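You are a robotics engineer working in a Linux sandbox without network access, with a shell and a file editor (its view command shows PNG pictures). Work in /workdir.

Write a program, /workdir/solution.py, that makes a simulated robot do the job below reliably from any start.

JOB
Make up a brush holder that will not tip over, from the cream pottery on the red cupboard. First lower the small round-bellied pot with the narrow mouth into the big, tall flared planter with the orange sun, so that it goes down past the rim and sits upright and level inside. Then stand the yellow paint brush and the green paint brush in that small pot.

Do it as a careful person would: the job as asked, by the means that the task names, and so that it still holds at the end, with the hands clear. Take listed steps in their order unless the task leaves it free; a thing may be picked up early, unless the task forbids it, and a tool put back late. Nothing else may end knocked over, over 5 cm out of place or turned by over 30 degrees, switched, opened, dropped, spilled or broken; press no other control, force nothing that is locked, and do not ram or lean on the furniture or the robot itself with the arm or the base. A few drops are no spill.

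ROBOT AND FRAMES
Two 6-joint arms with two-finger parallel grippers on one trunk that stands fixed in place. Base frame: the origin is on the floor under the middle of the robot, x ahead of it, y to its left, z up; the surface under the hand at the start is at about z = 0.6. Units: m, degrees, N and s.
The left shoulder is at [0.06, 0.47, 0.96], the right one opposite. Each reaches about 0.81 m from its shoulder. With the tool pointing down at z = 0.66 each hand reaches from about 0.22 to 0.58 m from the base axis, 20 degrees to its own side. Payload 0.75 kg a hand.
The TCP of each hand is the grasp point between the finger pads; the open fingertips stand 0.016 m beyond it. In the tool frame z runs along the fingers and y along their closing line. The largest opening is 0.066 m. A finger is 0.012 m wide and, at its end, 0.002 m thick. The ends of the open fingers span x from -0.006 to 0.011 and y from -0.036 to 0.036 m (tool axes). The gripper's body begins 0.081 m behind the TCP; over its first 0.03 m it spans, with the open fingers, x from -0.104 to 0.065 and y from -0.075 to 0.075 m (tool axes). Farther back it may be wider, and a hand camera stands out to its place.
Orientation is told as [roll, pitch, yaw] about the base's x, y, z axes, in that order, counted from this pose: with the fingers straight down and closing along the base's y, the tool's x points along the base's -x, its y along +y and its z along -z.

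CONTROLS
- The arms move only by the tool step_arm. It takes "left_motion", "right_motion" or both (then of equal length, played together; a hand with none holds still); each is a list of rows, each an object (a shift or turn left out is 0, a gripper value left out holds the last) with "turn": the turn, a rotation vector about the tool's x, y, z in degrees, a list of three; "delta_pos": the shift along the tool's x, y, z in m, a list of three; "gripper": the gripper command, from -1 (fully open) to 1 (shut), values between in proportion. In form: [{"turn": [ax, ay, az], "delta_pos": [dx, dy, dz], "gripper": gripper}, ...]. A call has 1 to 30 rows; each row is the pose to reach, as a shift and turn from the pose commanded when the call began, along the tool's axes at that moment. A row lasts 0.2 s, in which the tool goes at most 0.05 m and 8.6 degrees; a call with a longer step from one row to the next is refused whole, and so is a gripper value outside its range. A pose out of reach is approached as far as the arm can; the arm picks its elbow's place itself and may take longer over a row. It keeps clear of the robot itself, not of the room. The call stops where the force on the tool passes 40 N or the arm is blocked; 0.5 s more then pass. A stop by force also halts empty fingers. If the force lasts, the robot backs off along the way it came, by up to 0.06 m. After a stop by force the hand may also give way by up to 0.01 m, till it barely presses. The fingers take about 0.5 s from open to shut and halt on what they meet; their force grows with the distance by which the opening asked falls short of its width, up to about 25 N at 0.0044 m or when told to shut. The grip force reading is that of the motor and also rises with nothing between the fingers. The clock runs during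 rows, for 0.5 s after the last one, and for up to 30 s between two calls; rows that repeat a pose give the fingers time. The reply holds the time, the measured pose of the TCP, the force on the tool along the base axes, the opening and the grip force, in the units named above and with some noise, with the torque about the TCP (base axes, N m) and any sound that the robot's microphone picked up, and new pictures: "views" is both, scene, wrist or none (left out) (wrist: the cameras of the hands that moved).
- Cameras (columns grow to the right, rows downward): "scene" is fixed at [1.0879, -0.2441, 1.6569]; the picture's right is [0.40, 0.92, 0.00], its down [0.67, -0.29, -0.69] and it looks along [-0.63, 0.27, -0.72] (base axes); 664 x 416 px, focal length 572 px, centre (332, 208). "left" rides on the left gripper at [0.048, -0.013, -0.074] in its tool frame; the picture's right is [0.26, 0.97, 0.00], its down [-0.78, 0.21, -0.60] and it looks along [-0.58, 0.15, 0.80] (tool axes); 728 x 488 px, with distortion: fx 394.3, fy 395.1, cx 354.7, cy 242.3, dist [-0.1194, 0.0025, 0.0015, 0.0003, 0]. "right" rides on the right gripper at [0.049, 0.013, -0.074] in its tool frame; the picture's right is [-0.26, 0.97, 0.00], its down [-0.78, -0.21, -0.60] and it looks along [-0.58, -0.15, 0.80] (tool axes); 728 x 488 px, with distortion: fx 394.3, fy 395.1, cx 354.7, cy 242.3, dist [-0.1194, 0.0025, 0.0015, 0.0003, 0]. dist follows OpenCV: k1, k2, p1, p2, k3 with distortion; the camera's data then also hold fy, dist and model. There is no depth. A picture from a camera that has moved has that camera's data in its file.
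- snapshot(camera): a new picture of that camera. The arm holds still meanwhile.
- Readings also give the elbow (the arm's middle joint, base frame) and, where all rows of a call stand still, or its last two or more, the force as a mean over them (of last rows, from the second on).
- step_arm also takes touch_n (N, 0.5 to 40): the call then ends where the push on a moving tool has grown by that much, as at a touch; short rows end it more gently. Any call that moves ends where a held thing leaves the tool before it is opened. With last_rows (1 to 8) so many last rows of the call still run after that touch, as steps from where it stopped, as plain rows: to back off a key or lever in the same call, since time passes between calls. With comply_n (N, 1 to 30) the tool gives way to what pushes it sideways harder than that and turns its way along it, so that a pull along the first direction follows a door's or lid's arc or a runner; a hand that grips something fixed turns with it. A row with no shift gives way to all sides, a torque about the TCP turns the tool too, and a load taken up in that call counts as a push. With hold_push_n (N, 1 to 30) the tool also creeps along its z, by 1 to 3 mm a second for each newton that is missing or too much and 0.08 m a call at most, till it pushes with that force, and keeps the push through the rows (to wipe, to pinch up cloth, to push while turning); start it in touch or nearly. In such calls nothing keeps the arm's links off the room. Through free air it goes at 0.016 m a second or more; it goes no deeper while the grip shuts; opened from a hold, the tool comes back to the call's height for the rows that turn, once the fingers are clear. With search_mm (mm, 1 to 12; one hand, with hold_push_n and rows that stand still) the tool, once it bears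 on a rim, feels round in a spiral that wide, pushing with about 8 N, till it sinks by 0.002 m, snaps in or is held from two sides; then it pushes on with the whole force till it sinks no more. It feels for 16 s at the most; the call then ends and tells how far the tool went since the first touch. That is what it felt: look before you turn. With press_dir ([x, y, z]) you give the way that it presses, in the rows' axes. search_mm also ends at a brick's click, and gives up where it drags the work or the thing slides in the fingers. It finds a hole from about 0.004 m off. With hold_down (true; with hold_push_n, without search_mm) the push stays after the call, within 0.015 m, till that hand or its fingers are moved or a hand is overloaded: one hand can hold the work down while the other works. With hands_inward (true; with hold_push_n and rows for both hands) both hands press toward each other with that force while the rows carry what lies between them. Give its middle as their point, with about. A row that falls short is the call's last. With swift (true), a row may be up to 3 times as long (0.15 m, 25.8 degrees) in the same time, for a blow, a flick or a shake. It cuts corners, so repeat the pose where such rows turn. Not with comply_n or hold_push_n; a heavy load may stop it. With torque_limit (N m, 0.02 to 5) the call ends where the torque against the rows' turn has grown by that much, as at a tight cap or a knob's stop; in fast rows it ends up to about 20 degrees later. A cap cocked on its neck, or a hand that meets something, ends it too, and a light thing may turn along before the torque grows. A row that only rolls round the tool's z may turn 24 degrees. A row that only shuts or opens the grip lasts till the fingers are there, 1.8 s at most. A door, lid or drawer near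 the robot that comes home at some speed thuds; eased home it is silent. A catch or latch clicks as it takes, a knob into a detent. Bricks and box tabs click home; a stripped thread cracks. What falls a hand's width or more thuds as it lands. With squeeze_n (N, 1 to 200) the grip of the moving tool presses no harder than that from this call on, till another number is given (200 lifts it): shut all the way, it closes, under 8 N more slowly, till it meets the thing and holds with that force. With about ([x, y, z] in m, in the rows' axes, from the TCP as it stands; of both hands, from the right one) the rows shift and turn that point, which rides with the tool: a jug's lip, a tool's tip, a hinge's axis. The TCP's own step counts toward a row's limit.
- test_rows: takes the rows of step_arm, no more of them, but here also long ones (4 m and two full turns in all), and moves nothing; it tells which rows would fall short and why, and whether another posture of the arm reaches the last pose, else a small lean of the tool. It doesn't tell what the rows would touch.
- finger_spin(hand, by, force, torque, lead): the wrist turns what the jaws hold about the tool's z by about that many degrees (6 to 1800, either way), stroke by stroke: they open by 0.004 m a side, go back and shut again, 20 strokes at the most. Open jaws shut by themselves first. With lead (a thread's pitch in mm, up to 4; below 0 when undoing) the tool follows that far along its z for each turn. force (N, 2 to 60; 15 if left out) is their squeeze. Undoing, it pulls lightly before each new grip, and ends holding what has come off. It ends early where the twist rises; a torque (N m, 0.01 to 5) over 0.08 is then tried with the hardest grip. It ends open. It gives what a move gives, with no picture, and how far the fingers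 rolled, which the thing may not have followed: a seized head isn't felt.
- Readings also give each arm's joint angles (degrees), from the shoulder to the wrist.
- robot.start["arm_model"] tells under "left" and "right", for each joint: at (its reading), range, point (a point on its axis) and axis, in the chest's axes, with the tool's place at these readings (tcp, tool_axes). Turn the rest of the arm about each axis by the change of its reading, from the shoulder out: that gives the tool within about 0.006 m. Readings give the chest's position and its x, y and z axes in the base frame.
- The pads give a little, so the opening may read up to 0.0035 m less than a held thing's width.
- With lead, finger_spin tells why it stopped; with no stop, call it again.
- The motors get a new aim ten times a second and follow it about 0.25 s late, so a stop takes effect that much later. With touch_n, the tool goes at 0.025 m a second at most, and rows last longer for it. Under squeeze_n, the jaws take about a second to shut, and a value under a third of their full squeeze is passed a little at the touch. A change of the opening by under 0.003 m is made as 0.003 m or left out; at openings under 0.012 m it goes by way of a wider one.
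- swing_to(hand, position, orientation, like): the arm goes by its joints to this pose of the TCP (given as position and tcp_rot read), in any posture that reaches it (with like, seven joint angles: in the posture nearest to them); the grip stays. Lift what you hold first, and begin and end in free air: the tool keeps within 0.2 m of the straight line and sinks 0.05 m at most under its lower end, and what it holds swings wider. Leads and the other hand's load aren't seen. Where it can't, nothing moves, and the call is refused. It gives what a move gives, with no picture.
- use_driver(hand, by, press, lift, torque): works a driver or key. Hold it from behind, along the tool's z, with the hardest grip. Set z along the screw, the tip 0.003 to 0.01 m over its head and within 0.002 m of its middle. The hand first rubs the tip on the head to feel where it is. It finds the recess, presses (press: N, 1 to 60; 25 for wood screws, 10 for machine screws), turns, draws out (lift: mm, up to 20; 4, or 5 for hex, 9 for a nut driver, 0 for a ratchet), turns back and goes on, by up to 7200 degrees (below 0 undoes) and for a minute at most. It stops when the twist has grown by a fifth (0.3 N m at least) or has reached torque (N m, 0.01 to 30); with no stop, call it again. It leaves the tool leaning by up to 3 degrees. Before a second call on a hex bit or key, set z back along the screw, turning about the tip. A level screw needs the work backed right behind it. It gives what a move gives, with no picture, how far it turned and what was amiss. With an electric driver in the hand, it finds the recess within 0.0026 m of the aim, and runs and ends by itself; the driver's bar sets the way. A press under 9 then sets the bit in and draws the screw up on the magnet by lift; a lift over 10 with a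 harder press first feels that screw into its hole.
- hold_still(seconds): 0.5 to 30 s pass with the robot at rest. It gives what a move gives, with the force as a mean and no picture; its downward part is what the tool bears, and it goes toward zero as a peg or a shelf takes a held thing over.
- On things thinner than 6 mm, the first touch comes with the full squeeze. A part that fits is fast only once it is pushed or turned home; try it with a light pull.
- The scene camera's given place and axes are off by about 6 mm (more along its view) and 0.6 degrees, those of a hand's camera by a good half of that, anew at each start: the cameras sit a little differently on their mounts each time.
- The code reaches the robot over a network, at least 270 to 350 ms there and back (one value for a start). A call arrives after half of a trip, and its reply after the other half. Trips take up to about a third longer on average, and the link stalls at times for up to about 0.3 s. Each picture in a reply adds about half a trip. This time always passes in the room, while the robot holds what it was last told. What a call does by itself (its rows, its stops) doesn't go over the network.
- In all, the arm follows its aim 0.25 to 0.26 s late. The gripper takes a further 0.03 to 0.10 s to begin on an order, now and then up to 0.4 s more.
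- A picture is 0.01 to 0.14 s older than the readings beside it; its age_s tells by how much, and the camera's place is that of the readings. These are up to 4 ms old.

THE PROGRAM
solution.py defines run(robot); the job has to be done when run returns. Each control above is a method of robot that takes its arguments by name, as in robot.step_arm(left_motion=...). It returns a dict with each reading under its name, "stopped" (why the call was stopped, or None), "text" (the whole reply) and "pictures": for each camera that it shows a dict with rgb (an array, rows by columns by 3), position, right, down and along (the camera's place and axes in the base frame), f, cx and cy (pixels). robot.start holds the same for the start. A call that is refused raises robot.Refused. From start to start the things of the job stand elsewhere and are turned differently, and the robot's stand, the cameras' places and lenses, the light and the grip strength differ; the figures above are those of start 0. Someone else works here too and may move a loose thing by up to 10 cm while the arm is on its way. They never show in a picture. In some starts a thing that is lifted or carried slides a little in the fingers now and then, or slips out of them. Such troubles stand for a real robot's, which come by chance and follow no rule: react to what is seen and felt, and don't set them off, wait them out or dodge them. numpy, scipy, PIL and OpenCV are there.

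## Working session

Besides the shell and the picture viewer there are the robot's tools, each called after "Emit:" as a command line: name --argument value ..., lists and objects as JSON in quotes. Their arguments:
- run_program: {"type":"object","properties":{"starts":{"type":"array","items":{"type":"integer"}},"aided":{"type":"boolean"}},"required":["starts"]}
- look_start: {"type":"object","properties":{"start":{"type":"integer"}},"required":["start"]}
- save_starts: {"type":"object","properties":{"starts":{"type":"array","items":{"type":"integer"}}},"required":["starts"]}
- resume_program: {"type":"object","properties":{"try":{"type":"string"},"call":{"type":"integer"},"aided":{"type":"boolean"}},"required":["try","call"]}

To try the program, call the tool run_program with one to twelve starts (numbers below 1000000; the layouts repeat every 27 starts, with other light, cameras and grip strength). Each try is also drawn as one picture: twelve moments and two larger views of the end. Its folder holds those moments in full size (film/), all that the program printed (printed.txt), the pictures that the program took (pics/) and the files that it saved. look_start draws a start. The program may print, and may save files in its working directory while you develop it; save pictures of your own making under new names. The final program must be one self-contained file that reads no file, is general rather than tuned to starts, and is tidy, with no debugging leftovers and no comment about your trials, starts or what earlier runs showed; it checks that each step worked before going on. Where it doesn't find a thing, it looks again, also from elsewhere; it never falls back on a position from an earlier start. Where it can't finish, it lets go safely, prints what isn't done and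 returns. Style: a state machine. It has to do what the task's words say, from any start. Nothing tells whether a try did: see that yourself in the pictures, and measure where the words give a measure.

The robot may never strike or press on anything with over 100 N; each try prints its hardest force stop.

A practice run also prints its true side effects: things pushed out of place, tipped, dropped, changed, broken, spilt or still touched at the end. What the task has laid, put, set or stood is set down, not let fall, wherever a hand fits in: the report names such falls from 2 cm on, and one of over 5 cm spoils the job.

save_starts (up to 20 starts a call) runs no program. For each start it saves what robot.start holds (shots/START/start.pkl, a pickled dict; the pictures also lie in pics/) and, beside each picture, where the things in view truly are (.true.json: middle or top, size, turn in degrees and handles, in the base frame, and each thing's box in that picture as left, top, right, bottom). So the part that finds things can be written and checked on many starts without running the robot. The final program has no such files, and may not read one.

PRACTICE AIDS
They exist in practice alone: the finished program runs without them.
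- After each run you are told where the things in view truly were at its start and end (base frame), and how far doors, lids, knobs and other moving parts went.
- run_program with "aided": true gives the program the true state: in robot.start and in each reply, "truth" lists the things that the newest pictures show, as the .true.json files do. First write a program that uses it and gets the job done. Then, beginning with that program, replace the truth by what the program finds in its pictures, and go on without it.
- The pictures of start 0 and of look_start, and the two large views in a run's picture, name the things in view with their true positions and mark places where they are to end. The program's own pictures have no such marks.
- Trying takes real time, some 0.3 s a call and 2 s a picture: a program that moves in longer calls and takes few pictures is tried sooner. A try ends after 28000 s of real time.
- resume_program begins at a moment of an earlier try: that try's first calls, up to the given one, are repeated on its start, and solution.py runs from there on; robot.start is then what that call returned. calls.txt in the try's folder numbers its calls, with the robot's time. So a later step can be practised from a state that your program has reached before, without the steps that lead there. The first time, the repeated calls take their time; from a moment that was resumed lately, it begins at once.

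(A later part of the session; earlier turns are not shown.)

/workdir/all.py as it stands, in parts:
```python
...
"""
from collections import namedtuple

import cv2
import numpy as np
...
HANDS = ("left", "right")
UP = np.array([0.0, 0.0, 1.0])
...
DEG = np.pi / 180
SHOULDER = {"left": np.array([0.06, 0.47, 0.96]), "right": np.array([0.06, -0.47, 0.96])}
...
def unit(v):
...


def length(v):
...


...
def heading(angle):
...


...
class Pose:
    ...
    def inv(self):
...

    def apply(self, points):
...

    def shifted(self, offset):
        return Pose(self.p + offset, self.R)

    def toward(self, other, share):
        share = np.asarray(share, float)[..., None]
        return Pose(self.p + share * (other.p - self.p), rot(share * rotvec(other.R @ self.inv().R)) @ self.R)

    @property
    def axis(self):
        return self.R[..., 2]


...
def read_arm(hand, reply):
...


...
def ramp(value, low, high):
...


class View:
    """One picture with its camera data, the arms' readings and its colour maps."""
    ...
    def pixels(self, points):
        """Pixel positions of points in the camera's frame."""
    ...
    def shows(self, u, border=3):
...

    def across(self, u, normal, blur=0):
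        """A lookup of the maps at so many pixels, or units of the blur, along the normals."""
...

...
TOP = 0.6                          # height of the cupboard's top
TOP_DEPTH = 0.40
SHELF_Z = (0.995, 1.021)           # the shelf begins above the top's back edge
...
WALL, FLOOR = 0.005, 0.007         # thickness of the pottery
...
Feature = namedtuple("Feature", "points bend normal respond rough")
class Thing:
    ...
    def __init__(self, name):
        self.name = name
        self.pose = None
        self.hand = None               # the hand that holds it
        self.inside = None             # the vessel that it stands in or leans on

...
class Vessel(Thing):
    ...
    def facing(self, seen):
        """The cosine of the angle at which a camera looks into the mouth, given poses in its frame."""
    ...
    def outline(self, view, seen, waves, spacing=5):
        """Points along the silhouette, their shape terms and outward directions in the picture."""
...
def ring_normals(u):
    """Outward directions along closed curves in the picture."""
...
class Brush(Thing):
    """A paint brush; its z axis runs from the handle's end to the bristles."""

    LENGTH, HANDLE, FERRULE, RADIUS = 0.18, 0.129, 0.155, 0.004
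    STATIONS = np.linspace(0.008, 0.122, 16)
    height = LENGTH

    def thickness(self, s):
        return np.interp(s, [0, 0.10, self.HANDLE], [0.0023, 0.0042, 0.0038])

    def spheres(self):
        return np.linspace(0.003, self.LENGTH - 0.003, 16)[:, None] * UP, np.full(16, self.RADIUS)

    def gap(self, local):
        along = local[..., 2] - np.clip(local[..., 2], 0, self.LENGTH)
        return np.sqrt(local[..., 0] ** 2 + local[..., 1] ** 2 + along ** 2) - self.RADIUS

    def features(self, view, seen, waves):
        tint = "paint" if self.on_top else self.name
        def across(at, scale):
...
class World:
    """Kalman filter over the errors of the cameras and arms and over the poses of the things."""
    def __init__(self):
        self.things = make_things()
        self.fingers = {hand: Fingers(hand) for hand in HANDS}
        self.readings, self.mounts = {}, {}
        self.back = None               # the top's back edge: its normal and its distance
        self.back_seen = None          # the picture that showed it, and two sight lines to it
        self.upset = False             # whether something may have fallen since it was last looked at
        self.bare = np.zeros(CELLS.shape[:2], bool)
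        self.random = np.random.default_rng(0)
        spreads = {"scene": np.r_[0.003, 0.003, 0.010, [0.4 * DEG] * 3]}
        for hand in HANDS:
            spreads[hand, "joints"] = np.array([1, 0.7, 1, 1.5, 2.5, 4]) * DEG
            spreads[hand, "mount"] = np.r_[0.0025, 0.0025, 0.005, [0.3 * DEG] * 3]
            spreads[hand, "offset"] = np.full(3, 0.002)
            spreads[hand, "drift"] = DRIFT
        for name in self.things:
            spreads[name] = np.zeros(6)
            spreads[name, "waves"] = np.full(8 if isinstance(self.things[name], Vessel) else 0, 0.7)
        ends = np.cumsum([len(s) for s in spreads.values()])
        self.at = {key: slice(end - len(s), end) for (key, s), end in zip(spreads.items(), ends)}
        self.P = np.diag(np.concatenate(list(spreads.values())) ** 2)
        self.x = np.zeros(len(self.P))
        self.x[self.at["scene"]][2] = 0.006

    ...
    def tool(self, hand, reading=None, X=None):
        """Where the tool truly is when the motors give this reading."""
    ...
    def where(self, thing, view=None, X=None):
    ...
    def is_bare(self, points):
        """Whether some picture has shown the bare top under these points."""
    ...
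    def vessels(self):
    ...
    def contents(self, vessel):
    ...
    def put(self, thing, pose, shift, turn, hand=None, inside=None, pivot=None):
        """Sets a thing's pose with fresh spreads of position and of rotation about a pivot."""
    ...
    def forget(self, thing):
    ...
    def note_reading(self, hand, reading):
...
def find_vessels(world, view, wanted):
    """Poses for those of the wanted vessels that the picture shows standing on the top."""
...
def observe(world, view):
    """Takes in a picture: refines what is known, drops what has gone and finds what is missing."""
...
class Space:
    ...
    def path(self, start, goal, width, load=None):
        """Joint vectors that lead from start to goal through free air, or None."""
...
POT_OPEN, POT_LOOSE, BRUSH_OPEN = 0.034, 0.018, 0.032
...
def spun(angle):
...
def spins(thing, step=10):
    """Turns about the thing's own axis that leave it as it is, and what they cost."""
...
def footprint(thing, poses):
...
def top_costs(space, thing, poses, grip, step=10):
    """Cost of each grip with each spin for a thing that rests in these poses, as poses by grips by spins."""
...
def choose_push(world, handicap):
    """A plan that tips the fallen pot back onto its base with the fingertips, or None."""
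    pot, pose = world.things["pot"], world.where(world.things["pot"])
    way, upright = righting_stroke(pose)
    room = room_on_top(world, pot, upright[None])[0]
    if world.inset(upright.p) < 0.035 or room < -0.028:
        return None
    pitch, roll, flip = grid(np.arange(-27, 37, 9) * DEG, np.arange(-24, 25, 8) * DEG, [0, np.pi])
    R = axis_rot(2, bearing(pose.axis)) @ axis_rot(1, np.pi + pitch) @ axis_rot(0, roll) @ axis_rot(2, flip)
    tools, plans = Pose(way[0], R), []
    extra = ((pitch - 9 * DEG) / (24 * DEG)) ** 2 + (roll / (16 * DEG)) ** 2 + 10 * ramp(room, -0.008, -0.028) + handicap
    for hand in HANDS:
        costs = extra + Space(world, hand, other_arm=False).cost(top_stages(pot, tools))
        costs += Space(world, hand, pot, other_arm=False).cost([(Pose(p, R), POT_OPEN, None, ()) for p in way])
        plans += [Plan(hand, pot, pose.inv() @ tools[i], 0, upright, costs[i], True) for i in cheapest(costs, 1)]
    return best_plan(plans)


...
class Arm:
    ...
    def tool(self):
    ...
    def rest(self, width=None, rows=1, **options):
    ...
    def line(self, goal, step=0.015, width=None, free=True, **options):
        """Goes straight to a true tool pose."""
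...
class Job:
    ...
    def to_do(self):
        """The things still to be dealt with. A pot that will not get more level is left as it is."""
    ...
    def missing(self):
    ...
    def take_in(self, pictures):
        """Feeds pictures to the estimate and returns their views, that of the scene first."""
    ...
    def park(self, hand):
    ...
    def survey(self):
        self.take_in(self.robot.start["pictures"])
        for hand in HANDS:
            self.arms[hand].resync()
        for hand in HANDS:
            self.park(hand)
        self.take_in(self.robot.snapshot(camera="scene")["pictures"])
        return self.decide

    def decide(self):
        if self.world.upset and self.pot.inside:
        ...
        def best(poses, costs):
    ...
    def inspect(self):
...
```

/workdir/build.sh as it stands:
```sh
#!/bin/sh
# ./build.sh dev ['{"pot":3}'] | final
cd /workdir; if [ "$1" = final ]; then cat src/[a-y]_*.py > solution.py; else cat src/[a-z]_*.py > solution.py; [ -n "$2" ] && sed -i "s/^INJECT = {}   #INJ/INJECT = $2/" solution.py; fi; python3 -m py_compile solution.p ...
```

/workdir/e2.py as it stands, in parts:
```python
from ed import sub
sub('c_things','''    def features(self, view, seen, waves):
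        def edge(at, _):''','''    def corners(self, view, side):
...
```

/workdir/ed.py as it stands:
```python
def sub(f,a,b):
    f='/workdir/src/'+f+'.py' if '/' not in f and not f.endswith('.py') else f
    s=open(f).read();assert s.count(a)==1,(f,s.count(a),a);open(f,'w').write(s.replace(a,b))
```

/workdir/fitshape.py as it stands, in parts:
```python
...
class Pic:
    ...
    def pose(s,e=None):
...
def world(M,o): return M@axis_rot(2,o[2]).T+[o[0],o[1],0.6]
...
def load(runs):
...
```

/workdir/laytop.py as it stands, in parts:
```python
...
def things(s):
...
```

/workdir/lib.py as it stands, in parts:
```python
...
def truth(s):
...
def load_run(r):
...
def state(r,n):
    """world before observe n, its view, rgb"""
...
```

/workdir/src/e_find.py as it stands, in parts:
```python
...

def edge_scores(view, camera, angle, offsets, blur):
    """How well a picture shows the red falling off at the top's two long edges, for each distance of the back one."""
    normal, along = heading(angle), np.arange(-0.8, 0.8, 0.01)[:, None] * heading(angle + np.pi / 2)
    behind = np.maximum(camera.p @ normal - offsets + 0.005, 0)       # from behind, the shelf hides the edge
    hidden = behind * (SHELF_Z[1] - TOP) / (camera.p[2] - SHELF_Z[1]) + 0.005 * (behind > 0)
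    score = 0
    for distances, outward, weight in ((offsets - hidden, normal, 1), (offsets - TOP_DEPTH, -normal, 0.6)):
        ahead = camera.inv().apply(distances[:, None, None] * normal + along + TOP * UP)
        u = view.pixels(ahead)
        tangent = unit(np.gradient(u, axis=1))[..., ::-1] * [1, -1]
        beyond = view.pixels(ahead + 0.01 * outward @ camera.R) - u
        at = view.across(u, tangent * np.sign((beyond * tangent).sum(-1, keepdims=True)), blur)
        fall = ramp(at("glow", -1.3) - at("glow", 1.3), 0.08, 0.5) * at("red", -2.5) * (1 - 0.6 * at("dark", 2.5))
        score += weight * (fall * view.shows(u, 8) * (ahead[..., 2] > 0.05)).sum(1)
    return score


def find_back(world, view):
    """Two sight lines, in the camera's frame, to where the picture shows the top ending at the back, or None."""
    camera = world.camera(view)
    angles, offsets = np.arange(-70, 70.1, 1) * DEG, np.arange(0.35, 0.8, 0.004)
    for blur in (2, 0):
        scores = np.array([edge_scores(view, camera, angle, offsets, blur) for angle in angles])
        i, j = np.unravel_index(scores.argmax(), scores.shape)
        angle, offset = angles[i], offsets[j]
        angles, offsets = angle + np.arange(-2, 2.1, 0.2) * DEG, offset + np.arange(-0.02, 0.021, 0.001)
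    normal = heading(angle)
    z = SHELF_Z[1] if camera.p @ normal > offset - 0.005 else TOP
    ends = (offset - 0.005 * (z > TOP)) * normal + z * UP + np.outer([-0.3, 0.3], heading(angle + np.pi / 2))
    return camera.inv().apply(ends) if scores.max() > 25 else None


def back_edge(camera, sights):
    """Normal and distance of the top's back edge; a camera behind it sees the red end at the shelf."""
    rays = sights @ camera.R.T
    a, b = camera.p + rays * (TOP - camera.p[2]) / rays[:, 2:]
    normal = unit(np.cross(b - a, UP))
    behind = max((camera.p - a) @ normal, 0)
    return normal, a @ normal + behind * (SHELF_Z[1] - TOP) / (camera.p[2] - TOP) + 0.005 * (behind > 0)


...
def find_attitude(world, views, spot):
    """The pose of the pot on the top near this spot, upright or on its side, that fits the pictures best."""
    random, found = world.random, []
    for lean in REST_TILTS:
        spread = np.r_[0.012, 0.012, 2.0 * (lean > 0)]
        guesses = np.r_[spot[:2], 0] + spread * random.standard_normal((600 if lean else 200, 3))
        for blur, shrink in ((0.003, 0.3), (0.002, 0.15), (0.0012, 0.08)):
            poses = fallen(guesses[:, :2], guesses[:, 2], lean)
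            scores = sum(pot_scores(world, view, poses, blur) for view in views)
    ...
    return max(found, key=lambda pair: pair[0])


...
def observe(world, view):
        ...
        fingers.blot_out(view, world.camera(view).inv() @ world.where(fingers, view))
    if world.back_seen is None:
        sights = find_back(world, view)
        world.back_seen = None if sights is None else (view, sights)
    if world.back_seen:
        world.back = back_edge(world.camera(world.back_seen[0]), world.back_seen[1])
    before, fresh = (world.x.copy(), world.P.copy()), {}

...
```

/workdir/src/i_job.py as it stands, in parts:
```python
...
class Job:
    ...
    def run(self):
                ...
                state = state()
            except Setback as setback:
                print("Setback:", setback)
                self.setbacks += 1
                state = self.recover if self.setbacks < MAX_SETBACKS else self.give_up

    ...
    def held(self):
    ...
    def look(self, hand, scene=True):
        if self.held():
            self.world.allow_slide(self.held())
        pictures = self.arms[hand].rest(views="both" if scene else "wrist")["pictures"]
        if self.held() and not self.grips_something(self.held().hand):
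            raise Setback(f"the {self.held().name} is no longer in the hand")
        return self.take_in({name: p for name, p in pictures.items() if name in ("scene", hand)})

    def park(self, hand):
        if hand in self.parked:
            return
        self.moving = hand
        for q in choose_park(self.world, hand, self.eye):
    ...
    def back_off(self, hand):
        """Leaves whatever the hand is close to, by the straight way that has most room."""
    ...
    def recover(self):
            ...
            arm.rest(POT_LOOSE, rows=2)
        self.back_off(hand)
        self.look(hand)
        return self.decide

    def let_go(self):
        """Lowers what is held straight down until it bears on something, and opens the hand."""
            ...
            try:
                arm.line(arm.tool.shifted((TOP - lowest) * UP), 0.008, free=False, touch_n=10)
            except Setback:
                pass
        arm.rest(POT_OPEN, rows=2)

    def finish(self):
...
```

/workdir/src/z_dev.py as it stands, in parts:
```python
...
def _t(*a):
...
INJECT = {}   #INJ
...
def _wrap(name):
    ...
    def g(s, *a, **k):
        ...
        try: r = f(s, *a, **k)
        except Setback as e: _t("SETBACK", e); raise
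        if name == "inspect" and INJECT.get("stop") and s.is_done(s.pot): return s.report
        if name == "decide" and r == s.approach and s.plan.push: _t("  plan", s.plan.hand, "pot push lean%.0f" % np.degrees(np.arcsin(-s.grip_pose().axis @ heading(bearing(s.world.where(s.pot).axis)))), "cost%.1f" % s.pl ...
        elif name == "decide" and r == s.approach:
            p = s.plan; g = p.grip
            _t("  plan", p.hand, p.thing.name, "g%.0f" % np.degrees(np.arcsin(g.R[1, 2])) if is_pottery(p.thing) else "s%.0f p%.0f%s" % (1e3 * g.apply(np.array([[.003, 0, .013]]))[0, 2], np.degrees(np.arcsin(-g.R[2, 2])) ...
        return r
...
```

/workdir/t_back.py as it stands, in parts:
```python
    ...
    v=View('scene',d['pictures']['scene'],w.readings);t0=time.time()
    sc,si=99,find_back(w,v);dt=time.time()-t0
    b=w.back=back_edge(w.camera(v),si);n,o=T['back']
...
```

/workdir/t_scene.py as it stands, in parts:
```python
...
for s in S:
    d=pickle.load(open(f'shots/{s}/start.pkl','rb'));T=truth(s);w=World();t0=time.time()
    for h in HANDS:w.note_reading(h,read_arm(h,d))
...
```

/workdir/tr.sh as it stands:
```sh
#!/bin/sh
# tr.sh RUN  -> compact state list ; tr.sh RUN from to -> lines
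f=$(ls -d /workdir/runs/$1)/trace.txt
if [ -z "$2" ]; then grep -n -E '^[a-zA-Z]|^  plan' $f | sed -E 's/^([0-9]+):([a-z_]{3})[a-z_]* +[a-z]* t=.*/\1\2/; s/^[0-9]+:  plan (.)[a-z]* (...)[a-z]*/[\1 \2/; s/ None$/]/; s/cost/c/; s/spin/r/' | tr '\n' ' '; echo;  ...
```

View /workdir/t.png

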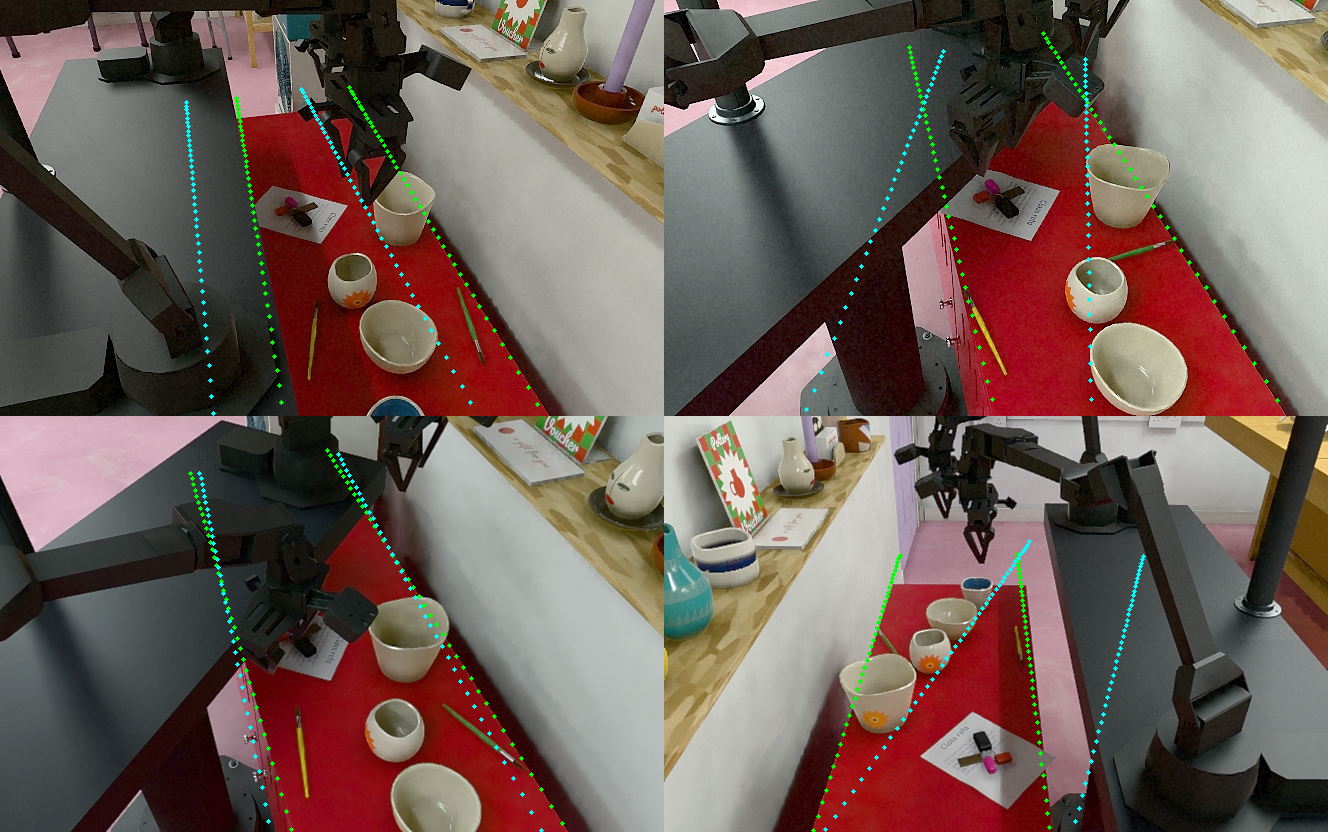

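```bash
cd /workdir && python3 - <<'E'
from ed import sub
s=open('src/e_find.py').read()
a=s.index('def edge_scores');b=s.index('def back_edge')
new='''def edge_scores(view, camera, angle, offsets, blur):
    """How well a picture shows the red ending at the top's two long edges, for each distance of the back one."""
    normal, along = heading(angle), np.arange(-0.8, 0.8, 0.01)[:, None] * heading(angle + np.pi / 2)
    behind = np.maximum(camera.p @ normal - offsets + 0.005, 0)       # from behind, the shelf hides the edge
    ends = offsets - behind * (SHELF_Z[1] - TOP) / (camera.p[2] - SHELF_Z[1]) - 0.005 * (behind > 0)

    def edge(distances, outward):
        ahead = camera.inv().apply(distances[:, None, None] * normal + along + TOP * UP)
        u, beyond = view.pixels(ahead), view.pixels(ahead + 0.05 * outward @ camera.R)
        sideways = unit(np.gradient(u, axis=1))[..., ::-1] * [1, -1]
        at = view.across(u, sideways * np.sign(((beyond - u) * sideways).sum(-1, keepdims=True)), blur)
        fall = ramp(at("glow", -1.3) - at("glow", 1.3), 0.08, 0.5) * at("red", -2.5) * (1 - 0.6 * at("dark", 2.5))
        shown = view.shows(u, 8) & (ahead[..., 2] > 0.05)
        return (fall * shown).sum(1), (ramp(view.at("glow", beyond), 0.55, 0.8) * shown).sum(1)

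    back, more_red = edge(ends, normal)
    return back - 0.5 * more_red + 0.6 * edge(offsets - TOP_DEPTH, -normal)[0]


def find_back(world, view):
    """Keeps two sight lines to where the top ends at the back, if no picture has shown that better."""
    camera = world.camera(view)
    angles, offsets = np.arange(-70, 70.1, 1) * DEG, np.arange(0.35, 0.8, 0.004)
    for blur in (2, 0):
        scores = np.array([edge_scores(view, camera, angle, offsets, blur) for angle in angles])
        i, j = np.unravel_index(scores.argmax(), scores.shape)
        angle, offset = angles[i], offsets[j]
        angles, offsets = angle + np.arange(-2, 2.1, 0.2) * DEG, offset + np.arange(-0.02, 0.021, 0.001)
    if scores.max() > (world.back_seen[0] if world.back_seen else 20):
        normal, along = heading(angle), np.outer([-0.3, 0.3], heading(angle + np.pi / 2))
        shelf = (offset - 0.005) * normal + SHELF_Z[1] * UP
        middle = shelf if (camera.p - shelf) @ normal > 0 else offset * normal + TOP * UP
        world.back_seen = scores.max(), view, camera.inv().apply(middle + along)


'''
open('src/e_find.py','w').write(s[:a]+new+s[b:])
sub('e_find','''    if world.back_seen is None:
        sights = find_back(world, view)
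        world.back_seen = None if sights is None else (view, sights)
    if world.back_seen:
        world.back = back_edge(world.camera(world.back_seen[0]), world.back_seen[1])
''','''    if world.back_seen is None:
        find_back(world, view)
    if world.back_seen:
        world.back = back_edge(world.camera(world.back_seen[1]), world.back_seen[2])
''')
sub('d_world','''        self.back_seen = None          # the picture that showed it, and two sight lines to it''','''        self.back_seen = None          # how well a picture showed it, that picture, and two sight lines to it''')
sub('i_job','''            self.park(hand)
        self.take_in(self.robot.snapshot(camera="scene")["pictures"])
        return self.decide

''','''            self.park(hand)
        find_back(self.world, self.take_in(self.robot.snapshot(camera="scene")["pictures"])[0])
        return self.decide

''')
E
sed -i 's/sc,si=99,find_back(w,v)/find_back(w,v);sc,_,si=w.back_seen/' t_back.py
cat > t1.py <<'E'
from lib import *
S=list(range(51))+list(range(100,208));R=[]
for s in S:
    d=pickle.load(open(f'shots/{s}/start.pkl','rb'));w=World()
    for h in HANDS:w.note_reading(h,read_arm(h,d))
    v=View('scene',d['pictures']['scene'],w.readings);cam=w.camera(v)
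    angles, offsets = np.arange(-70, 70.1, 1) * DEG, np.arange(0.35, 0.8, 0.004)
    sc=np.array([edge_scores(v,cam,a,offsets,2) for a in angles]);i,j=np.unravel_index(sc.argmax(),sc.shape);b=sc.max()
    n=heading(angles[i]);mid=n*offsets[j]+np.cross(UP,n)*(np.cross(UP,n)@truth(s)['pot'])
    far=(np.abs(heading(angles)@mid-offsets[:,None]).T>.025)|(np.abs(angles-angles[i])>6*DEG)[:,None]
    R.append((s,b,sc[far].max()/b))
R=np.array(R);print(R[np.argsort(-R[:,2])[:4]]);print(R[np.argsort(R[:,1])[:3]])
E
export OMP_NUM_THREADS=1; python3 t1.py > o0.txt & python3 t_back.py > o1.txt; wait; cat o0.txt o1.txt
```

```text
[[185.     32.721   0.713]
 [125.     37.819   0.583]
 [119.     60.323   0.579]
 [ 36.     58.286   0.547]]
[[185.     32.721   0.713]
 [ 24.     37.369   0.468]
 [125.     37.819   0.583]]
26 26 [-1.8   -5.462 75.584] 20 2
1.734604835510254 [-0.2   -1.068 75.424] [[  0.      0.321  56.674]
 [  0.8     4.306 101.325]]
```

```bash
cd /workdir && for d in runs/009* runs/01[0-6]*; do grep -h "^SETBACK" $d/trace.txt 2>/dev/null | grep -v injected | cut -c1-130 | sed "s|^|$(basename $d) |"; done | grep -v 016_start40 | sed 's/SETBACK//; s/; the commanded.*//'
```

```text
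009_start8  the left arm stopped in row 6 (left hand): the held thing left the tool
009_start9  the green is not between the fingers
010_start12  the green is not between the fingers
010_start7  the left arm stopped in row 6 (left hand): the held thing left the tool
010_start7  the left arm stopped in row 6 (left hand): the held thing left the tool
010_start7  the left arm stopped in row 12 (left hand): the held thing left the tool
011_start18  the green is not between the fingers
011_start24  the left arm stopped in row 4 (left hand): the held thing left the tool
011_start25  the right arm stopped in row 6 (right hand): the held thing left the tool
012_start27  the pot is not between the fingers
012_start27  the pot is not between the fingers
012_start27  the left arm stopped in row 4 (left hand): the force on the tool passed its limit at 40 N (the readings are from after the
012_start27  the left arm stopped in row 11 (left hand): the force on the tool passed its limit at 40 N (the readings are from after th
012_start27  the pot is not between the fingers
012_start29  the left arm stopped in row 4 (left hand): the force on the tool passed its limit at 40 N (the readings are from after the
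012_start29  the left arm stopped in row 4 (left hand): the force on the tool passed its limit at 43 N (the readings are from after the
012_start29  the left arm stopped in row 3 (left hand): the force on the tool passed its limit at 40 N (the readings are from after the
012_start30  the pot is not between the fingers
012_start30  the right arm stopped in row 7 (right hand): the force on the tool passed its limit at 47 N (the readings are from after t
012_start32  the left arm stopped in row 4 (left hand): the force on the tool passed its limit at 45 N (the readings are from after the
012_start32  the left arm stopped in row 9 (left hand): the force on the tool passed its limit at 40 N (the readings are from after the
012_start32  the fingers missed the pot
013_start27  the green is not between the fingers
013_start32  the right arm stopped in row 7 (right hand): the held thing left the tool
013_start32  the right arm stopped in row 1 (right hand): the force on the tool passed its limit at 40 N (the readings are from after t
014_start27  the left arm stopped in row 14 (left hand): the held thing left the tool
014_start27  the right arm stopped in row 13 (right hand): the held thing left the tool
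014_start32  the yellow is not between the fingers
014_start34  the yellow is not between the fingers
014_start34  the fingers missed the yellow
016_start50  the yellow is not between the fingers
```

```bash
cd /workdir && python3 - <<'E'
from ed import sub
import re
# labels for messages
sub('c_things','''        self.name = name
        self.pose = None''','''        self.name = name
        self.pose = None''')
sub('c_things','''    @property
    def known(self):''','''    def __str__(self):
        return f"the {self.name}"

    @property
    def known(self):''')
sub('c_things','''    height = LENGTH

''','''    height = LENGTH

    def __str__(self):
        return f"the {self.name} brush"

''')
s=open('src/i_job.py').read()
s=re.sub(r'the \{([a-z_.()]+)\.name\}',r'{\1}',s)
open('src/i_job.py','w').write(s)
sub('a_kin','''from collections import namedtuple
''','''from collections import namedtuple
from contextlib import suppress
''')
sub('i_job','''            except Setback as setback:
                print("Setback:", setback)
                self.setbacks += 1
''','''            except (Setback, ArithmeticError, LookupError, ValueError) as setback:
                print("Setback:", setback)
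                self.setbacks += 1
''')
sub('i_job','''        self.back_off(hand)
        self.look(hand)
        return self.decide
''','''        with suppress(Setback):
            self.back_off(hand)
        self.look(hand)
        return self.decide
''')
sub('i_job','''            try:
                arm.line(arm.tool.shifted((TOP - lowest) * UP), 0.008, free=False, touch_n=10)
            except Setback:
                pass
''','''            with suppress(Setback):
                arm.line(arm.tool.shifted((TOP - lowest) * UP), 0.008, free=False, touch_n=10)
''')
sub('i_job','''        try:
            if self.held():
                self.let_go()
            self.arms[self.moving].rest(max(self.arms[self.moving].width, POT_LOOSE))
            self.back_off(self.moving)
            for hand in HANDS:
                self.park(hand)
        except Setback as setback:
            print("Setback:", setback)
        return self.report
''','''        with suppress(Setback, ArithmeticError, LookupError, ValueError):
            if self.held():
                self.let_go()
            self.arms[self.moving].rest(max(self.arms[self.moving].width, POT_LOOSE))
            self.back_off(self.moving)
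            for hand in HANDS:
                self.park(hand)
        return self.report
''')
sub('g_plan','''    extra = ((pitch - 9 * DEG) / (24 * DEG)) ** 2 + (roll / (16 * DEG)) ** 2 + 10 * ramp(room, -0.008, -0.028) + handicap
''','''    extra = ((pitch - 9 * DEG) / (24 * DEG)) ** 2 + (roll / (16 * DEG)) ** 2 + handicap
    extra += 10 * ramp(room, -0.008, -0.028) + 6 * (1 - world.is_bare(footprint(pot, upright)).mean())
''')
sub('z_dev','''        except Setback as e: _t("SETBACK", e); raise
''','''        except Setback as e: _t("SETBACK", e); raise
        except Exception: _t("CRASH", _tb.format_exc()); print("CRASH", _tb.format_exc()[-400:]); raise
        if name == "lift" and INJECT.get("move", 0) > 0 and s.plan.relay is None:
            INJECT["move"] -= 1; d = np.random.default_rng(len(_LOG)).uniform(.03, .09) * heading(len(_LOG) * 2.3); _t("  INJECTED move", 1e3 * d)
            for t in [s.planter] + s.world.contents(s.planter): t.pose = t.pose.shifted(d)
''')
E
grep -n '{self.held()\|{thing}\|{vessel}\|wanted}' src/i_job.py | cut -c1-150; awk 'length>120{print FILENAME":"FNR": "length}' src/[a-y]*.py
```

```text
80:            raise Setback(f"{vessel} is no longer where it was")
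105:            raise Setback(f"{self.held()} is no longer in the hand")
210:            print(f"No way is seen to get {thing} to its place")
244:            print(f"What is needed for {self.wanted} was not found")
307:            raise Setback(f"{thing} is not between the fingers")
312:            raise Setback(f"the fingers missed {thing}")
350:            raise Setback(f"{thing} is not seen in the hand")
376:                raise Setback(f"no place is seen for {thing}")
386:            raise Setback(f"{thing} cannot be brought anywhere")
423:        raise Setback(f"{thing} does not go down to its place")
src/c_things.py:127: 121
src/c_things.py:130: 121
src/c_things.py:192: 125
src/d_world.py:135: 124
src/f_space.py:132: 127
src/i_job.py:200: 121
src/i_job.py:364: 124
src/i_job.py:500: 127
```

```bash
cd /workdir && python3 - <<'E'
from ed import sub
sub('c_things','''        found = [Feature(*self.outline(view, seen, waves), silhouette, lambda at, _: at("cream", -1.5) * at("red", 1.5))]
        if self.name == "pot" and self.facing(seen) > 0.2:
            ring, bend = self.rings[-1], self.bends[-1]
            found.append(Feature(ring, bend, ring_normals(view.pixels(seen.apply(ring + bend @ waves))), lip, rough_lip))
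        return found[self.inside is not None:]
''','''        def rough_silhouette(at, _):
            return at("cream", -1.5) * at("red", 1.5)

        found = [] if self.inside else [Feature(*self.outline(view, seen, waves), silhouette, rough_silhouette)]
        if self.name == "pot" and self.facing(seen) > 0.2:
            ring, bend = self.rings[-1], self.bends[-1]
            normals = ring_normals(view.pixels(seen.apply(ring + bend @ waves)))
            found.append(Feature(ring, bend, normals, lip, rough_lip))
        return found
''')
sub('c_things','''            return 2 * (at(self.name, 0) - (at(self.name, -aside) + at(self.name, aside)) / 2) / np.minimum(0.003 * scale, 1)
''','''            ridge = 2 * at(self.name, 0) - at(self.name, -aside) - at(self.name, aside)
            return ridge / np.minimum(0.003 * scale, 1)
''')
sub('d_world','''            self.put(thing, pose, [spread, spread, 0.001], [25 * spread * UP, 3 * DEG * pose.R[:, 1], 0 * UP], pivot=middle)
''','''            turns = [25 * spread * UP, 3 * DEG * pose.R[:, 1], 0 * UP]
            self.put(thing, pose, [spread, spread, 0.001], turns, pivot=middle)
''')
sub('f_space','''        by_joints = start + shares[0] * (goal - start) + (noise * [18, 18, 18, 10, 18, 10] - [0, 7 * spread, 0, 0, 0, 0]) * DEG
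''','''        detour = (noise * [18, 18, 18, 10, 18, 10] - [0, 7 * spread, 0, 0, 0, 0]) * DEG
        by_joints = start + shares[0] * (goal - start) + detour
''')
sub('i_job','''        hand = self.plan.hand if self.plan else min(HANDS, key=lambda h: length(SHOULDER[h] - self.world.where(thing).p))
''','''        hand = self.plan.hand if self.plan else nearest_hands(self.world.where(thing).p)[0]
''')
sub('i_job','''            for hand in sorted(HANDS, key=lambda h: length(SHOULDER[h] - targets.mean(0))):
''','''            for hand in nearest_hands(targets.mean(0)):
''')
sub('a_kin','''def unit(v):''','''def nearest_hands(point):
    return sorted(HANDS, key=lambda hand: length(SHOULDER[hand] - point))


def unit(v):''')
sub('i_job','''            return best(spots[:, None] @ spun(spins(thing)[0]), top_costs(space, thing, spots, grip)[:, 0] + costs[:, None])
''','''            costs = top_costs(space, thing, spots, grip)[:, 0] + costs[:, None]
            return best(spots[:, None] @ spun(spins(thing)[0]), costs)
''')
sub('i_job','''        print("Not done: " + "; ".join(undone) if undone else "Done: the pot sits in the planter and both brushes stand in it")
''','''        if undone:
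            print("Not done:", "; ".join(undone))
        else:
            print("Done: the pot sits in the planter and both brushes stand in it")
''')
sub('i_job','''            for side in middle @ along + np.array([0, 0.2, -0.2, 0.4, -0.4]) - 0.45 * normal[1]:
                stops += [middle + side * along + depth * normal + 0.06 * heading(np.arange(3) * 2.1)
                          for depth in (0.09, -0.09)]
''','''            patch = middle - 0.45 * normal[1] * along + 0.06 * heading(np.arange(3) * 2 * np.pi / 3)
            stops += [patch + side * along + depth * normal for side in (0, 0.2, -0.2, 0.4, -0.4)
                      for depth in (0.09, -0.09)]
''')
sub('i_job','''    def inspect(self):
''','''    def inspect(self):
        """Checks what the planter now holds."""
''')
sub('c_things','''        floor = np.c_[np.arange(0, self.radii[0], 0.001), np.full(len(np.arange(0, self.radii[0], 0.001)), FLOOR / 2)]
''','''        floor = [(r, FLOOR / 2) for r in np.arange(0, self.radii[0], 0.001)]
''')
sub('d_world','''        """Fits the estimate to a picture; returns the share of each thing's features that matched."""''','''        """Fits the estimate to a picture; returns how many points of each thing matched, and of how many."""''')
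E
awk 'length>120{print FILENAME":"FNR": "length}' src/[a-y]*.py; python3 -m pyflakes all.py 2>&1 | head -3; ./build.sh dev '{"move":3}'; cat t_plan.py | head -30; ./tr.sh 016_start42 8 62 150 | grep -v "^ c" | cut -c1-120 | head -30
```

```text
python3.13: No module named pyflakes
2467 solution.py
from lib import *
def truth_world(s):
    T=truth(s);w=World();d=pickle.load(open(f'shots/{s}/start.pkl','rb'))
    for h in HANDS:w.note_reading(h,read_arm(h,d))
    observe(w,View('scene',d['pictures']['scene'],w.readings))
    for h in HANDS:observe(w,View(h,d['pictures'][h],w.readings))
    if 'back' in T:w.back=T['back']
    for n,t in w.things.items():
        if n in T:w.put_on_top(t,Pose(T[n],np.eye(3)) if is_pottery(t) else lying(*T[n]),.002)
    w.bare|=length((CELLS-T.get('keys',CELLS[0,0]))[...,:2])>.14
    for h in HANDS:w.x[w.at[h,'joints']]=0
    return w
def desc(w,p):
    if p is None:return 'NONE'
    t=p.thing;g=p.grip
    if is_pottery(t):d='g%d'%round(np.degrees(np.arcsin(g.R[1,2])))
    else:d='s%d p%d r%d'%(1e3*g.apply(np.array([[.003,0,.013]]))[0,2],round(np.degrees(np.arcsin(-g.R[2,2]))),round(np.degrees(p.spin)))+('f' if g.R[2,0]<0 else '')
    return f"{p.hand[0]} {d} {p.cost:.1f}"+('' if p.relay is None else ' ->')
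if __name__=='__main__':
  for s in (range(27) if len(sys.argv)<2 else map(int,sys.argv[1].split(','))):
    w=truth_world(s);out=[];moved=np.zeros(3);t0=time.time()
    for n in('pot','yellow','green'):
        t=w.things[n];o=[]
        for k in range(4):
            p=choose_plan(w,t)
            if p is None or p.cost>HARD_PLAN:
                p2=choose_slide(w,[t]+[w.things[m] for m in('yellow','green') if m!=n and not w.things[m].inside],moved)
                if p2:
                    p=p2;d=p.relay.p-w.where(p.thing).p;moved=moved+d;o.append('SLIDE%s a%.0f'%(np.round(1e3*d[:2]),(np.degrees(p.spin-np.arctan2(d[1],d[0]))+180)%360-180))
                    for x in w.things.values():
decide t=10 w 66.1 66.1
search pot t=10 w 66.1 66.1
 v4 s pot[452,113,600] pla? yel[218,18,604]t90y121 gre[520,-139,604]t90y-61 pot22/74 yel18/18 gre18/18
 v5 l pot[451,118,600] pla? yel[217,23,604]t90y119 gre[518,-136,604]t90y-61 pot45/92 yel11/13 gre0/18
 v6 s pot[451,118,600] pla? yel[217,23,604]t90y120 gre[518,-135,604]t90y-61 pot27/74 yel18/18 gre18/18
 v7 r pot[452,119,600] pla? yel[219,24,604]t90y120 gre[519,-134,604]t90y-61 pot8/80 yel8/8 gre18/18
 v8 s pot[452,119,600] pla? yel[219,23,604]t90y120 gre[519,-134,604]t90y-61 pot13/74 yel10/18 gre17/18
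 v9 r pot[451,120,600] pla? yel[218,25,604]t90y120 gre[518,-133,604]t90y-61 pot28/47 yel5/7 gre18/18
 v10 s pot[451,120,600] pla? yel[218,25,604]t90y120 gre[518,-133,604]t90y-61 pot28/74 yel17/18 gre18/18
 v11 r pot[451,121,600] pla? yel[218,25,604]t90y120 gre[519,-132,604]t90y-60 pot13/67 yel15/16 gre14/14
 v12 s pot[451,122,600] pla? yel[218,25,604]t90y120 gre[519,-132,604]t90y-60 pot27/74 yel18/18 gre18/18
 v13 l pot[452,121,600] pla? yel[248,74,604]t90y119 gre[519,-132,604]t90y-60 pot14/157 yel16/18
 v14 s pot[451,122,600] pla? yel[218,26,604]t90y120 gre[519,-132,604]t90y-60 pot29/74 yel18/18 gre18/18
 v15 l pot[450,121,600] pla? yel[217,25,604]t90y120 gre[518,-132,604]t90y-60 pot7/178
 v16 s pot[450,121,600] pla? yel[217,25,604]t90y120 gre[518,-132,604]t90y-60 pot26/74 yel18/18 gre8/18
 v17 r pot[449,121,600] pla? yel[216,24,604]t90y120 gre[518,-132,604]t90y-60 gre18/18
 v18 s pot[449,121,600] pla? yel[241,-18,604]t90y-60 gre[517,-132,604]t90y-60 pot29/74 yel13/18 gre18/18
 v19 r pot[450,121,600] pla? yel[241,-19,604]t90y-60 gre[518,-132,604]t90y-60 pot0/4 gre1/18
 v20 s pot[449,121,600] pla? yel[242,-19,604]t90y-59 gre[518,-132,604]t90y-60 pot25/74 yel18/18 gre18/18
 v21 l pot[449,121,600] pla? yel[242,-19,604]t90y-59 gre[518,-132,604]t90y-60
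 v22 s pot[449,122,600] pla? yel[217,24,604]t90y121 gre[518,-132,604]t90y-60 pot23/74 yel18/18 gre18/18
 v23 l pot[449,121,600] pla? yel[217,24,604]t90y121 gre[518,-132,604]t90y-60
 v24 s pot[449,122,600] pla? yel[216,24,604]t90y121 gre[518,-131,604]t90y-60 pot27/74 yel18/18 gre18/18
 v25 r pot[449,121,600] pla? yel[216,24,604]t90y121 gre[517,-132,604]t90y-60 gre0/14
 v26 s pot[449,121,600] pla? yel[216,24,604]t90y121 gre[517,-132,604]t90y-60 pot25/74 yel18/18 gre18/18
 v27 r pot[449,120,600] pla? yel[216,23,604]t90y121 gre[518,-132,604]t90y-60
decide pot t=92 w 66.1 66.1
search pot t=92 w 66.1 66.1
 v28 s pot[449,120,600] pla? yel[216,23,604]t90y121 gre[517,-132,604]t90y-60 pot30/74 yel18/18 gre18/18
 v29 l pot[449,120,600] pla? yel[216,23,604]t90y121 gre[518,-132,604]t90y-60 pot28/101 gre13/18
```

```bash
cd /workdir && python3 - <<'E'
from ed import sub
sub('e_find','''    taken = [(v, world.middle(v)) for v in world.vessels()]
''','''    taken = [(v, world.middle(v)) for v in world.vessels() if v not in wanted]
''')
sub('e_find','''def pot_scores(''','''def mistaken_vessels(world, view):
    """The empty vessels that the picture shows elsewhere, or in whose place it shows another."""
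    free = [t for t in world.things.values() if isinstance(t, Vessel) and t.on_top and not world.contents(t)]
    found = find_vessels(world, view, free).items()
    return [vessel for vessel in free if vessel.known and any(
        (other is vessel) != (length((pose.p - world.middle(vessel))[:2]) < 0.05) for other, pose in found)]


def pot_scores(''')
sub('i_job','''    def travel(self, hand, q, width=None):''','''    def look_clear(self):
        """Takes a picture of the scene with both arms parked, and corrects what they had hidden before."""
        for hand in HANDS:
            self.park(hand)
        view = self.take_in(self.robot.snapshot(camera="scene")["pictures"])[0]
        find_back(self.world, view)
        mistaken = mistaken_vessels(self.world, view) if self.world.back else []
        for vessel in mistaken:
            self.world.forget(vessel)
        if mistaken:
            observe(self.world, view)

    def travel(self, hand, q, width=None):''')
sub('i_job','''        for hand in HANDS:
            self.park(hand)
        find_back(self.world, self.take_in(self.robot.snapshot(camera="scene")["pictures"])[0])
        return self.decide
''','''        self.look_clear()
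        return self.decide
''')
sub('i_job','''        for hand in HANDS:
            self.park(hand)
        self.world.upset |= not self.pot.known
        for hand in HANDS:
            if self.missing():
                self.look(hand)
''','''        self.world.upset |= not self.pot.known
        self.look_clear()
        for hand in HANDS:
            if self.missing():
                self.look(hand, scene=False)
''')
sub('i_job','''        for hand in HANDS:
            self.park(hand)
        self.take_in(self.robot.snapshot(camera="scene")["pictures"])
        return self.decide if self.to_do() else self.report
''','''        self.look_clear()
        return self.decide if self.to_do() else self.report
''')
E
cat > t1.py <<'E'
from lib import *
import os
for r in sorted(glob.glob('runs/016*')):
    r=os.path.basename(r);L,S=load_run(r);o=[]
    for n in (3,len(S)-1):
        w,v,im=state(r,n)
        if r.endswith('40'): w.back=truth(40)['back']
        observe(w,v);o.append([t.name for t in mistaken_vessels(w,v)])
    print(r[-2:],o,end='; ')
E
python3 t1.py; ./build.sh dev '{"move":3}'
```

```text
34 [[], []]; 40 [[], []]; 41 [[], []]; 42 [['pot'], []]; 43 [[], []]; 44 [[], []]; 45 [[], []]; 46 [[], []]; 47 [[], []]; 48 [[], []]; 49 [[], []]; 50 [[], []]; 2482 solution.py
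```

Emit:
run_program --starts '[40,51,52,53]' --aided true

```text
start 40: the program ran to its end; ended at 368 s after 149 calls; force stops 0; side effects: sun planter was pushed out of place; picture: runs/023_start40/film.png
truly, at the start (base frame, m): sun pinch pot middle [0.413, 0.121, 0.641], turned -53.0 degrees; sun planter top [0.309, 0.332, 0.607], turned -132.0 degrees; paint brush middle [0.278, -0.012, 0.604], turned -40.0 degrees; sun cup top [0.413, 0.121, 0.607], turned -53.0 degrees; paint brush middle [0.515, 0.227, 0.604], turned 150.0 degrees; envelope pack middle [0.464, 0.424, 1.024], turned -45.0 degrees; striped mug middle [0.368, 0.565, 1.051], turned -45.0 degrees; voucher stand middle [0.519, 0.487, 1.105], turned -45.0 degrees; saucer middle [0.618, 0.322, 1.03], turned -53.0 degrees; cream bud vase middle [0.618, 0.322, 1.078], turned -53.0 degrees; sun planter middle [0.309, 0.332, 0.657], turned -132.0 degrees; candle holder middle [0.7, 0.24, 1.039], turned -45.0 degrees; sun bowl middle [0.52, 0.017, 0.636], turned -65.0 degrees; key bunch middle [0.148, 0.269, 0.61], turned -25.0 degrees; rota sheet middle [0.139, 0.262, 0.601], its own corners [[0.024, 0.328, 0.601], [0.045, 0.169, 0.6], [0.253, 0.197, 0.605], [0.232, 0.355, 0.6]], 100% lying open
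truly, at the end (base frame, m): sun pinch pot middle [0.333, 0.163, 0.648], turned 52.0 degrees; sun planter top [0.334, 0.169, 0.607], turned -124.0 degrees; paint brush middle [0.312, 0.143, 0.689], turned -140.0 degrees; sun cup top [0.333, 0.163, 0.614], turned 52.0 degrees; paint brush middle [0.319, 0.136, 0.693], turned -140.0 degrees; envelope pack middle [0.464, 0.424, 1.024], turned -45.0 degrees; striped mug middle [0.368, 0.565, 1.051], turned -45.0 degrees; voucher stand middle [0.519, 0.487, 1.105], turned -45.0 degrees; cream bud vase middle [0.618, 0.322, 1.078], turned -53.0 degrees; saucer middle [0.618, 0.322, 1.03], turned -53.0 degrees
truly, parts that move: red cupboard right door turns from 0 (shut) to 110 (open) degrees: 0 at the start, 0 to 0 on the way, 0 at the end
Setback: no place is seen for the yellow brush
Done: the pot sits in the planter and both brushes stand in it

start 51: the program ran to its end; ended at 251 s after 85 calls; force stops 0; side effects: sun planter tipped; sun planter was pushed out of place; picture: runs/023_start51/film.png
truly, at the start (base frame, m): sun pinch pot middle [0.413, 0.121, 0.641], turned -53.0 degrees; sun planter top [0.357, 0.364, 0.607], turned -146.0 degrees; paint brush middle [0.282, -0.009, 0.604], turned 145.0 degrees; paint brush middle [0.424, 0.27, 0.604], turned 53.0 degrees; envelope pack middle [0.464, 0.424, 1.024], turned -45.0 degrees; striped mug middle [0.368, 0.565, 1.051], turned -45.0 degrees; voucher stand middle [0.519, 0.487, 1.105], turned -45.0 degrees; sun planter middle [0.357, 0.364, 0.657], turned -146.0 degrees; saucer middle [0.618, 0.322, 1.03], turned -53.0 degrees; glazed vase middle [0.255, 0.679, 1.086], turned 88.0 degrees; cream bud vase middle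 [0.618, 0.322, 1.078], turned -53.0 degrees; sun bowl middle [0.52, 0.017, 0.636], turned -65.0 degrees; key bunch middle [0.148, 0.269, 0.61], turned -25.0 degrees; rota sheet middle [0.139, 0.262, 0.601], its own corners [[0.024, 0.328, 0.601], [0.045, 0.169, 0.6], [0.253, 0.197, 0.605], [0.232, 0.355, 0.6]], 100% lying open; doodled cup middle [0.587, -0.134, 0.635], turned -53.0 degrees
truly, at the end (base frame, m): sun pinch pot middle [0.303, 0.097, 0.641], turned -23.0 degrees; sun planter top [0.379, 0.325, 0.649], turned -174.0 degrees; paint brush middle [0.282, -0.009, 0.604], turned 145.0 degrees; sun cup top [0.303, 0.097, 0.607], turned -23.0 degrees; paint brush middle [0.424, 0.27, 0.604], turned 52.0 degrees; envelope pack middle [0.464, 0.424, 1.024], turned -45.0 degrees; striped mug middle [0.368, 0.565, 1.051], turned -45.0 degrees; voucher stand middle [0.519, 0.487, 1.105], turned -45.0 degrees; glazed vase middle [0.255, 0.679, 1.086], turned 88.0 degrees; cream bud vase middle [0.618, 0.322, 1.078], turned -53.0 degrees; saucer middle [0.618, 0.322, 1.03], turned -53.0 degrees; sun planter middle [0.384, 0.278, 0.662], turned -174.0 degrees
truly, parts that move: red cupboard right door turns from 0 (shut) to 110 (open) degrees: 0 at the start, 0 to 0 on the way, 0 at the end
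What is needed for the pot was not found
What is needed for the pot was not found
Not done: the small pot does not sit level in the planter; the yellow brush does not stand in the pot; the green brush does not stand in the pot

start 52: the program ran to its end; ended at 258 s after 93 calls; force stops 0; side effects: sun planter tipped; sun planter was pushed out of place; picture: runs/023_start52/film.png
truly, at the start (base frame, m): sun pinch pot middle [0.428, -0.257, 0.641], turned -98.0 degrees; paint brush middle [0.255, -0.265, 0.604], turned -108.0 degrees; paint brush middle [0.558, -0.293, 0.604], turned 84.0 degrees; key bunch middle [0.345, 0.036, 0.61], turned -70.0 degrees; rota sheet middle [0.333, 0.037, 0.601], its own corners [[0.299, 0.165, 0.601], [0.202, 0.038, 0.6], [0.368, -0.09, 0.605], [0.465, 0.037, 0.6]], 100% lying open; sun planter middle [0.527, -0.07, 0.657], turned -127.0 degrees; terracotta cup middle [0.675, -0.608, 1.054], turned -98.0 degrees; doodled cup middle [0.37, -0.56, 0.635], turned -98.0 degrees; sun bowl middle [0.429, -0.406, 0.636], turned -110.0 degrees; card holder middle [0.711, -0.494, 1.072], turned -90.0 degrees; candle holder middle [0.715, -0.375, 1.039], turned -90.0 degrees; candle middle [0.715, -0.375, 1.135], turned -90.0 degrees; envelope pack middle [0.678, -0.078, 1.024], turned -90.0 degrees; saucer middle [0.715, -0.26, 1.03], turned -98.0 degrees; cream bud vase middle [0.715, -0.26, 1.078], turned -98.0 degrees
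truly, at the end (base frame, m): sun pinch pot middle [0.433, -0.195, 0.641], turned -89.0 degrees; sun planter top [0.5, -0.061, 0.649], turned -50.0 degrees; paint brush middle [0.255, -0.265, 0.604], turned -108.0 degrees; paint brush middle [0.558, -0.293, 0.604], turned 84.0 degrees; sun bowl middle [0.429, -0.406, 0.636], turned -110.0 degrees; doodled cup middle [0.37, -0.56, 0.635], turned -98.0 degrees
truly, parts that move: red cupboard right door turns from 0 (shut) to 110 (open) degrees: 0 at the start, 0 to 0 on the way, 0 at the end
What is needed for the pot was not found
What is needed for the pot was not found
Not done: the small pot does not sit level in the planter; the yellow brush does not stand in the pot; the green brush does not stand in the pot

start 53: the program ran to its end; ended at 389 s after 149 calls; force stops 0; side effects: sun planter was pushed out of place; picture: runs/023_start53/film.png
truly, at the start (base frame, m): sun pinch pot middle [0.449, 0.086, 0.641], turned -53.0 degrees; sun planter top [0.365, 0.205, 0.607], turned -53.0 degrees; paint brush middle [0.313, 0.002, 0.604], turned 136.0 degrees; paint brush middle [0.515, 0.228, 0.604], turned -57.0 degrees; envelope pack middle [0.499, 0.389, 1.024], turned -45.0 degrees; saucer middle [0.654, 0.287, 1.03], turned -53.0 degrees; sun planter middle [0.365, 0.205, 0.657], turned -53.0 degrees; voucher stand middle [0.554, 0.451, 1.105], turned -45.0 degrees; striped mug middle [0.403, 0.53, 1.051], turned -45.0 degrees; cream bud vase middle [0.654, 0.287, 1.078], turned -53.0 degrees; candle holder middle [0.735, 0.205, 1.039], turned -45.0 degrees; sun bowl middle [0.555, -0.019, 0.636], turned -65.0 degrees; key bunch middle [0.183, 0.234, 0.61], turned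 -25.0 degrees; rota sheet middle [0.174, 0.227, 0.601], its own corners [[0.059, 0.292, 0.601], [0.08, 0.134, 0.6], [0.288, 0.161, 0.605], [0.267, 0.32, 0.6]], 100% lying open; candle middle [0.735, 0.205, 1.135], turned -45.0 degrees; glazed vase middle [0.29, 0.644, 1.086], turned 88.0 degrees
truly, at the end (base frame, m): sun pinch pot middle [0.407, 0.15, 0.648], turned -28.0 degrees; sun planter top [0.403, 0.147, 0.607], turned -103.0 degrees; paint brush middle [0.384, 0.131, 0.69], turned -135.0 degrees; sun cup top [0.407, 0.15, 0.614], turned -28.0 degrees; paint brush middle [0.391, 0.125, 0.691], turned -135.0 degrees; striped mug middle [0.403, 0.53, 1.051], turned -45.0 degrees; envelope pack middle [0.499, 0.389, 1.024], turned -45.0 degrees; glazed vase middle [0.29, 0.644, 1.086], turned 88.0 degrees; voucher stand middle [0.554, 0.451, 1.105], turned -45.0 degrees; cream bud vase middle [0.654, 0.287, 1.078], turned -53.0 degrees; saucer middle [0.654, 0.287, 1.03], turned -53.0 degrees
truly, parts that move: red cupboard right door turns from 0 (shut) to 110 (open) degrees: 0 at the start, 0 to 0 on the way, 0 at the end; red cupboard left door turns from 0 (shut) to 110 (open) degrees: 0 at the start, 0 to 0 on the way, 0 at the end
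Setback: the left arm stopped in row 9 (left hand): the held thing left the tool; the commanded pose is now the measured one
Setback: the left arm stopped in row 9 (left hand): the held thing left the tool; the commanded pose is now the measured one
Done: the pot sits in the planter and both brushes stand in it
```

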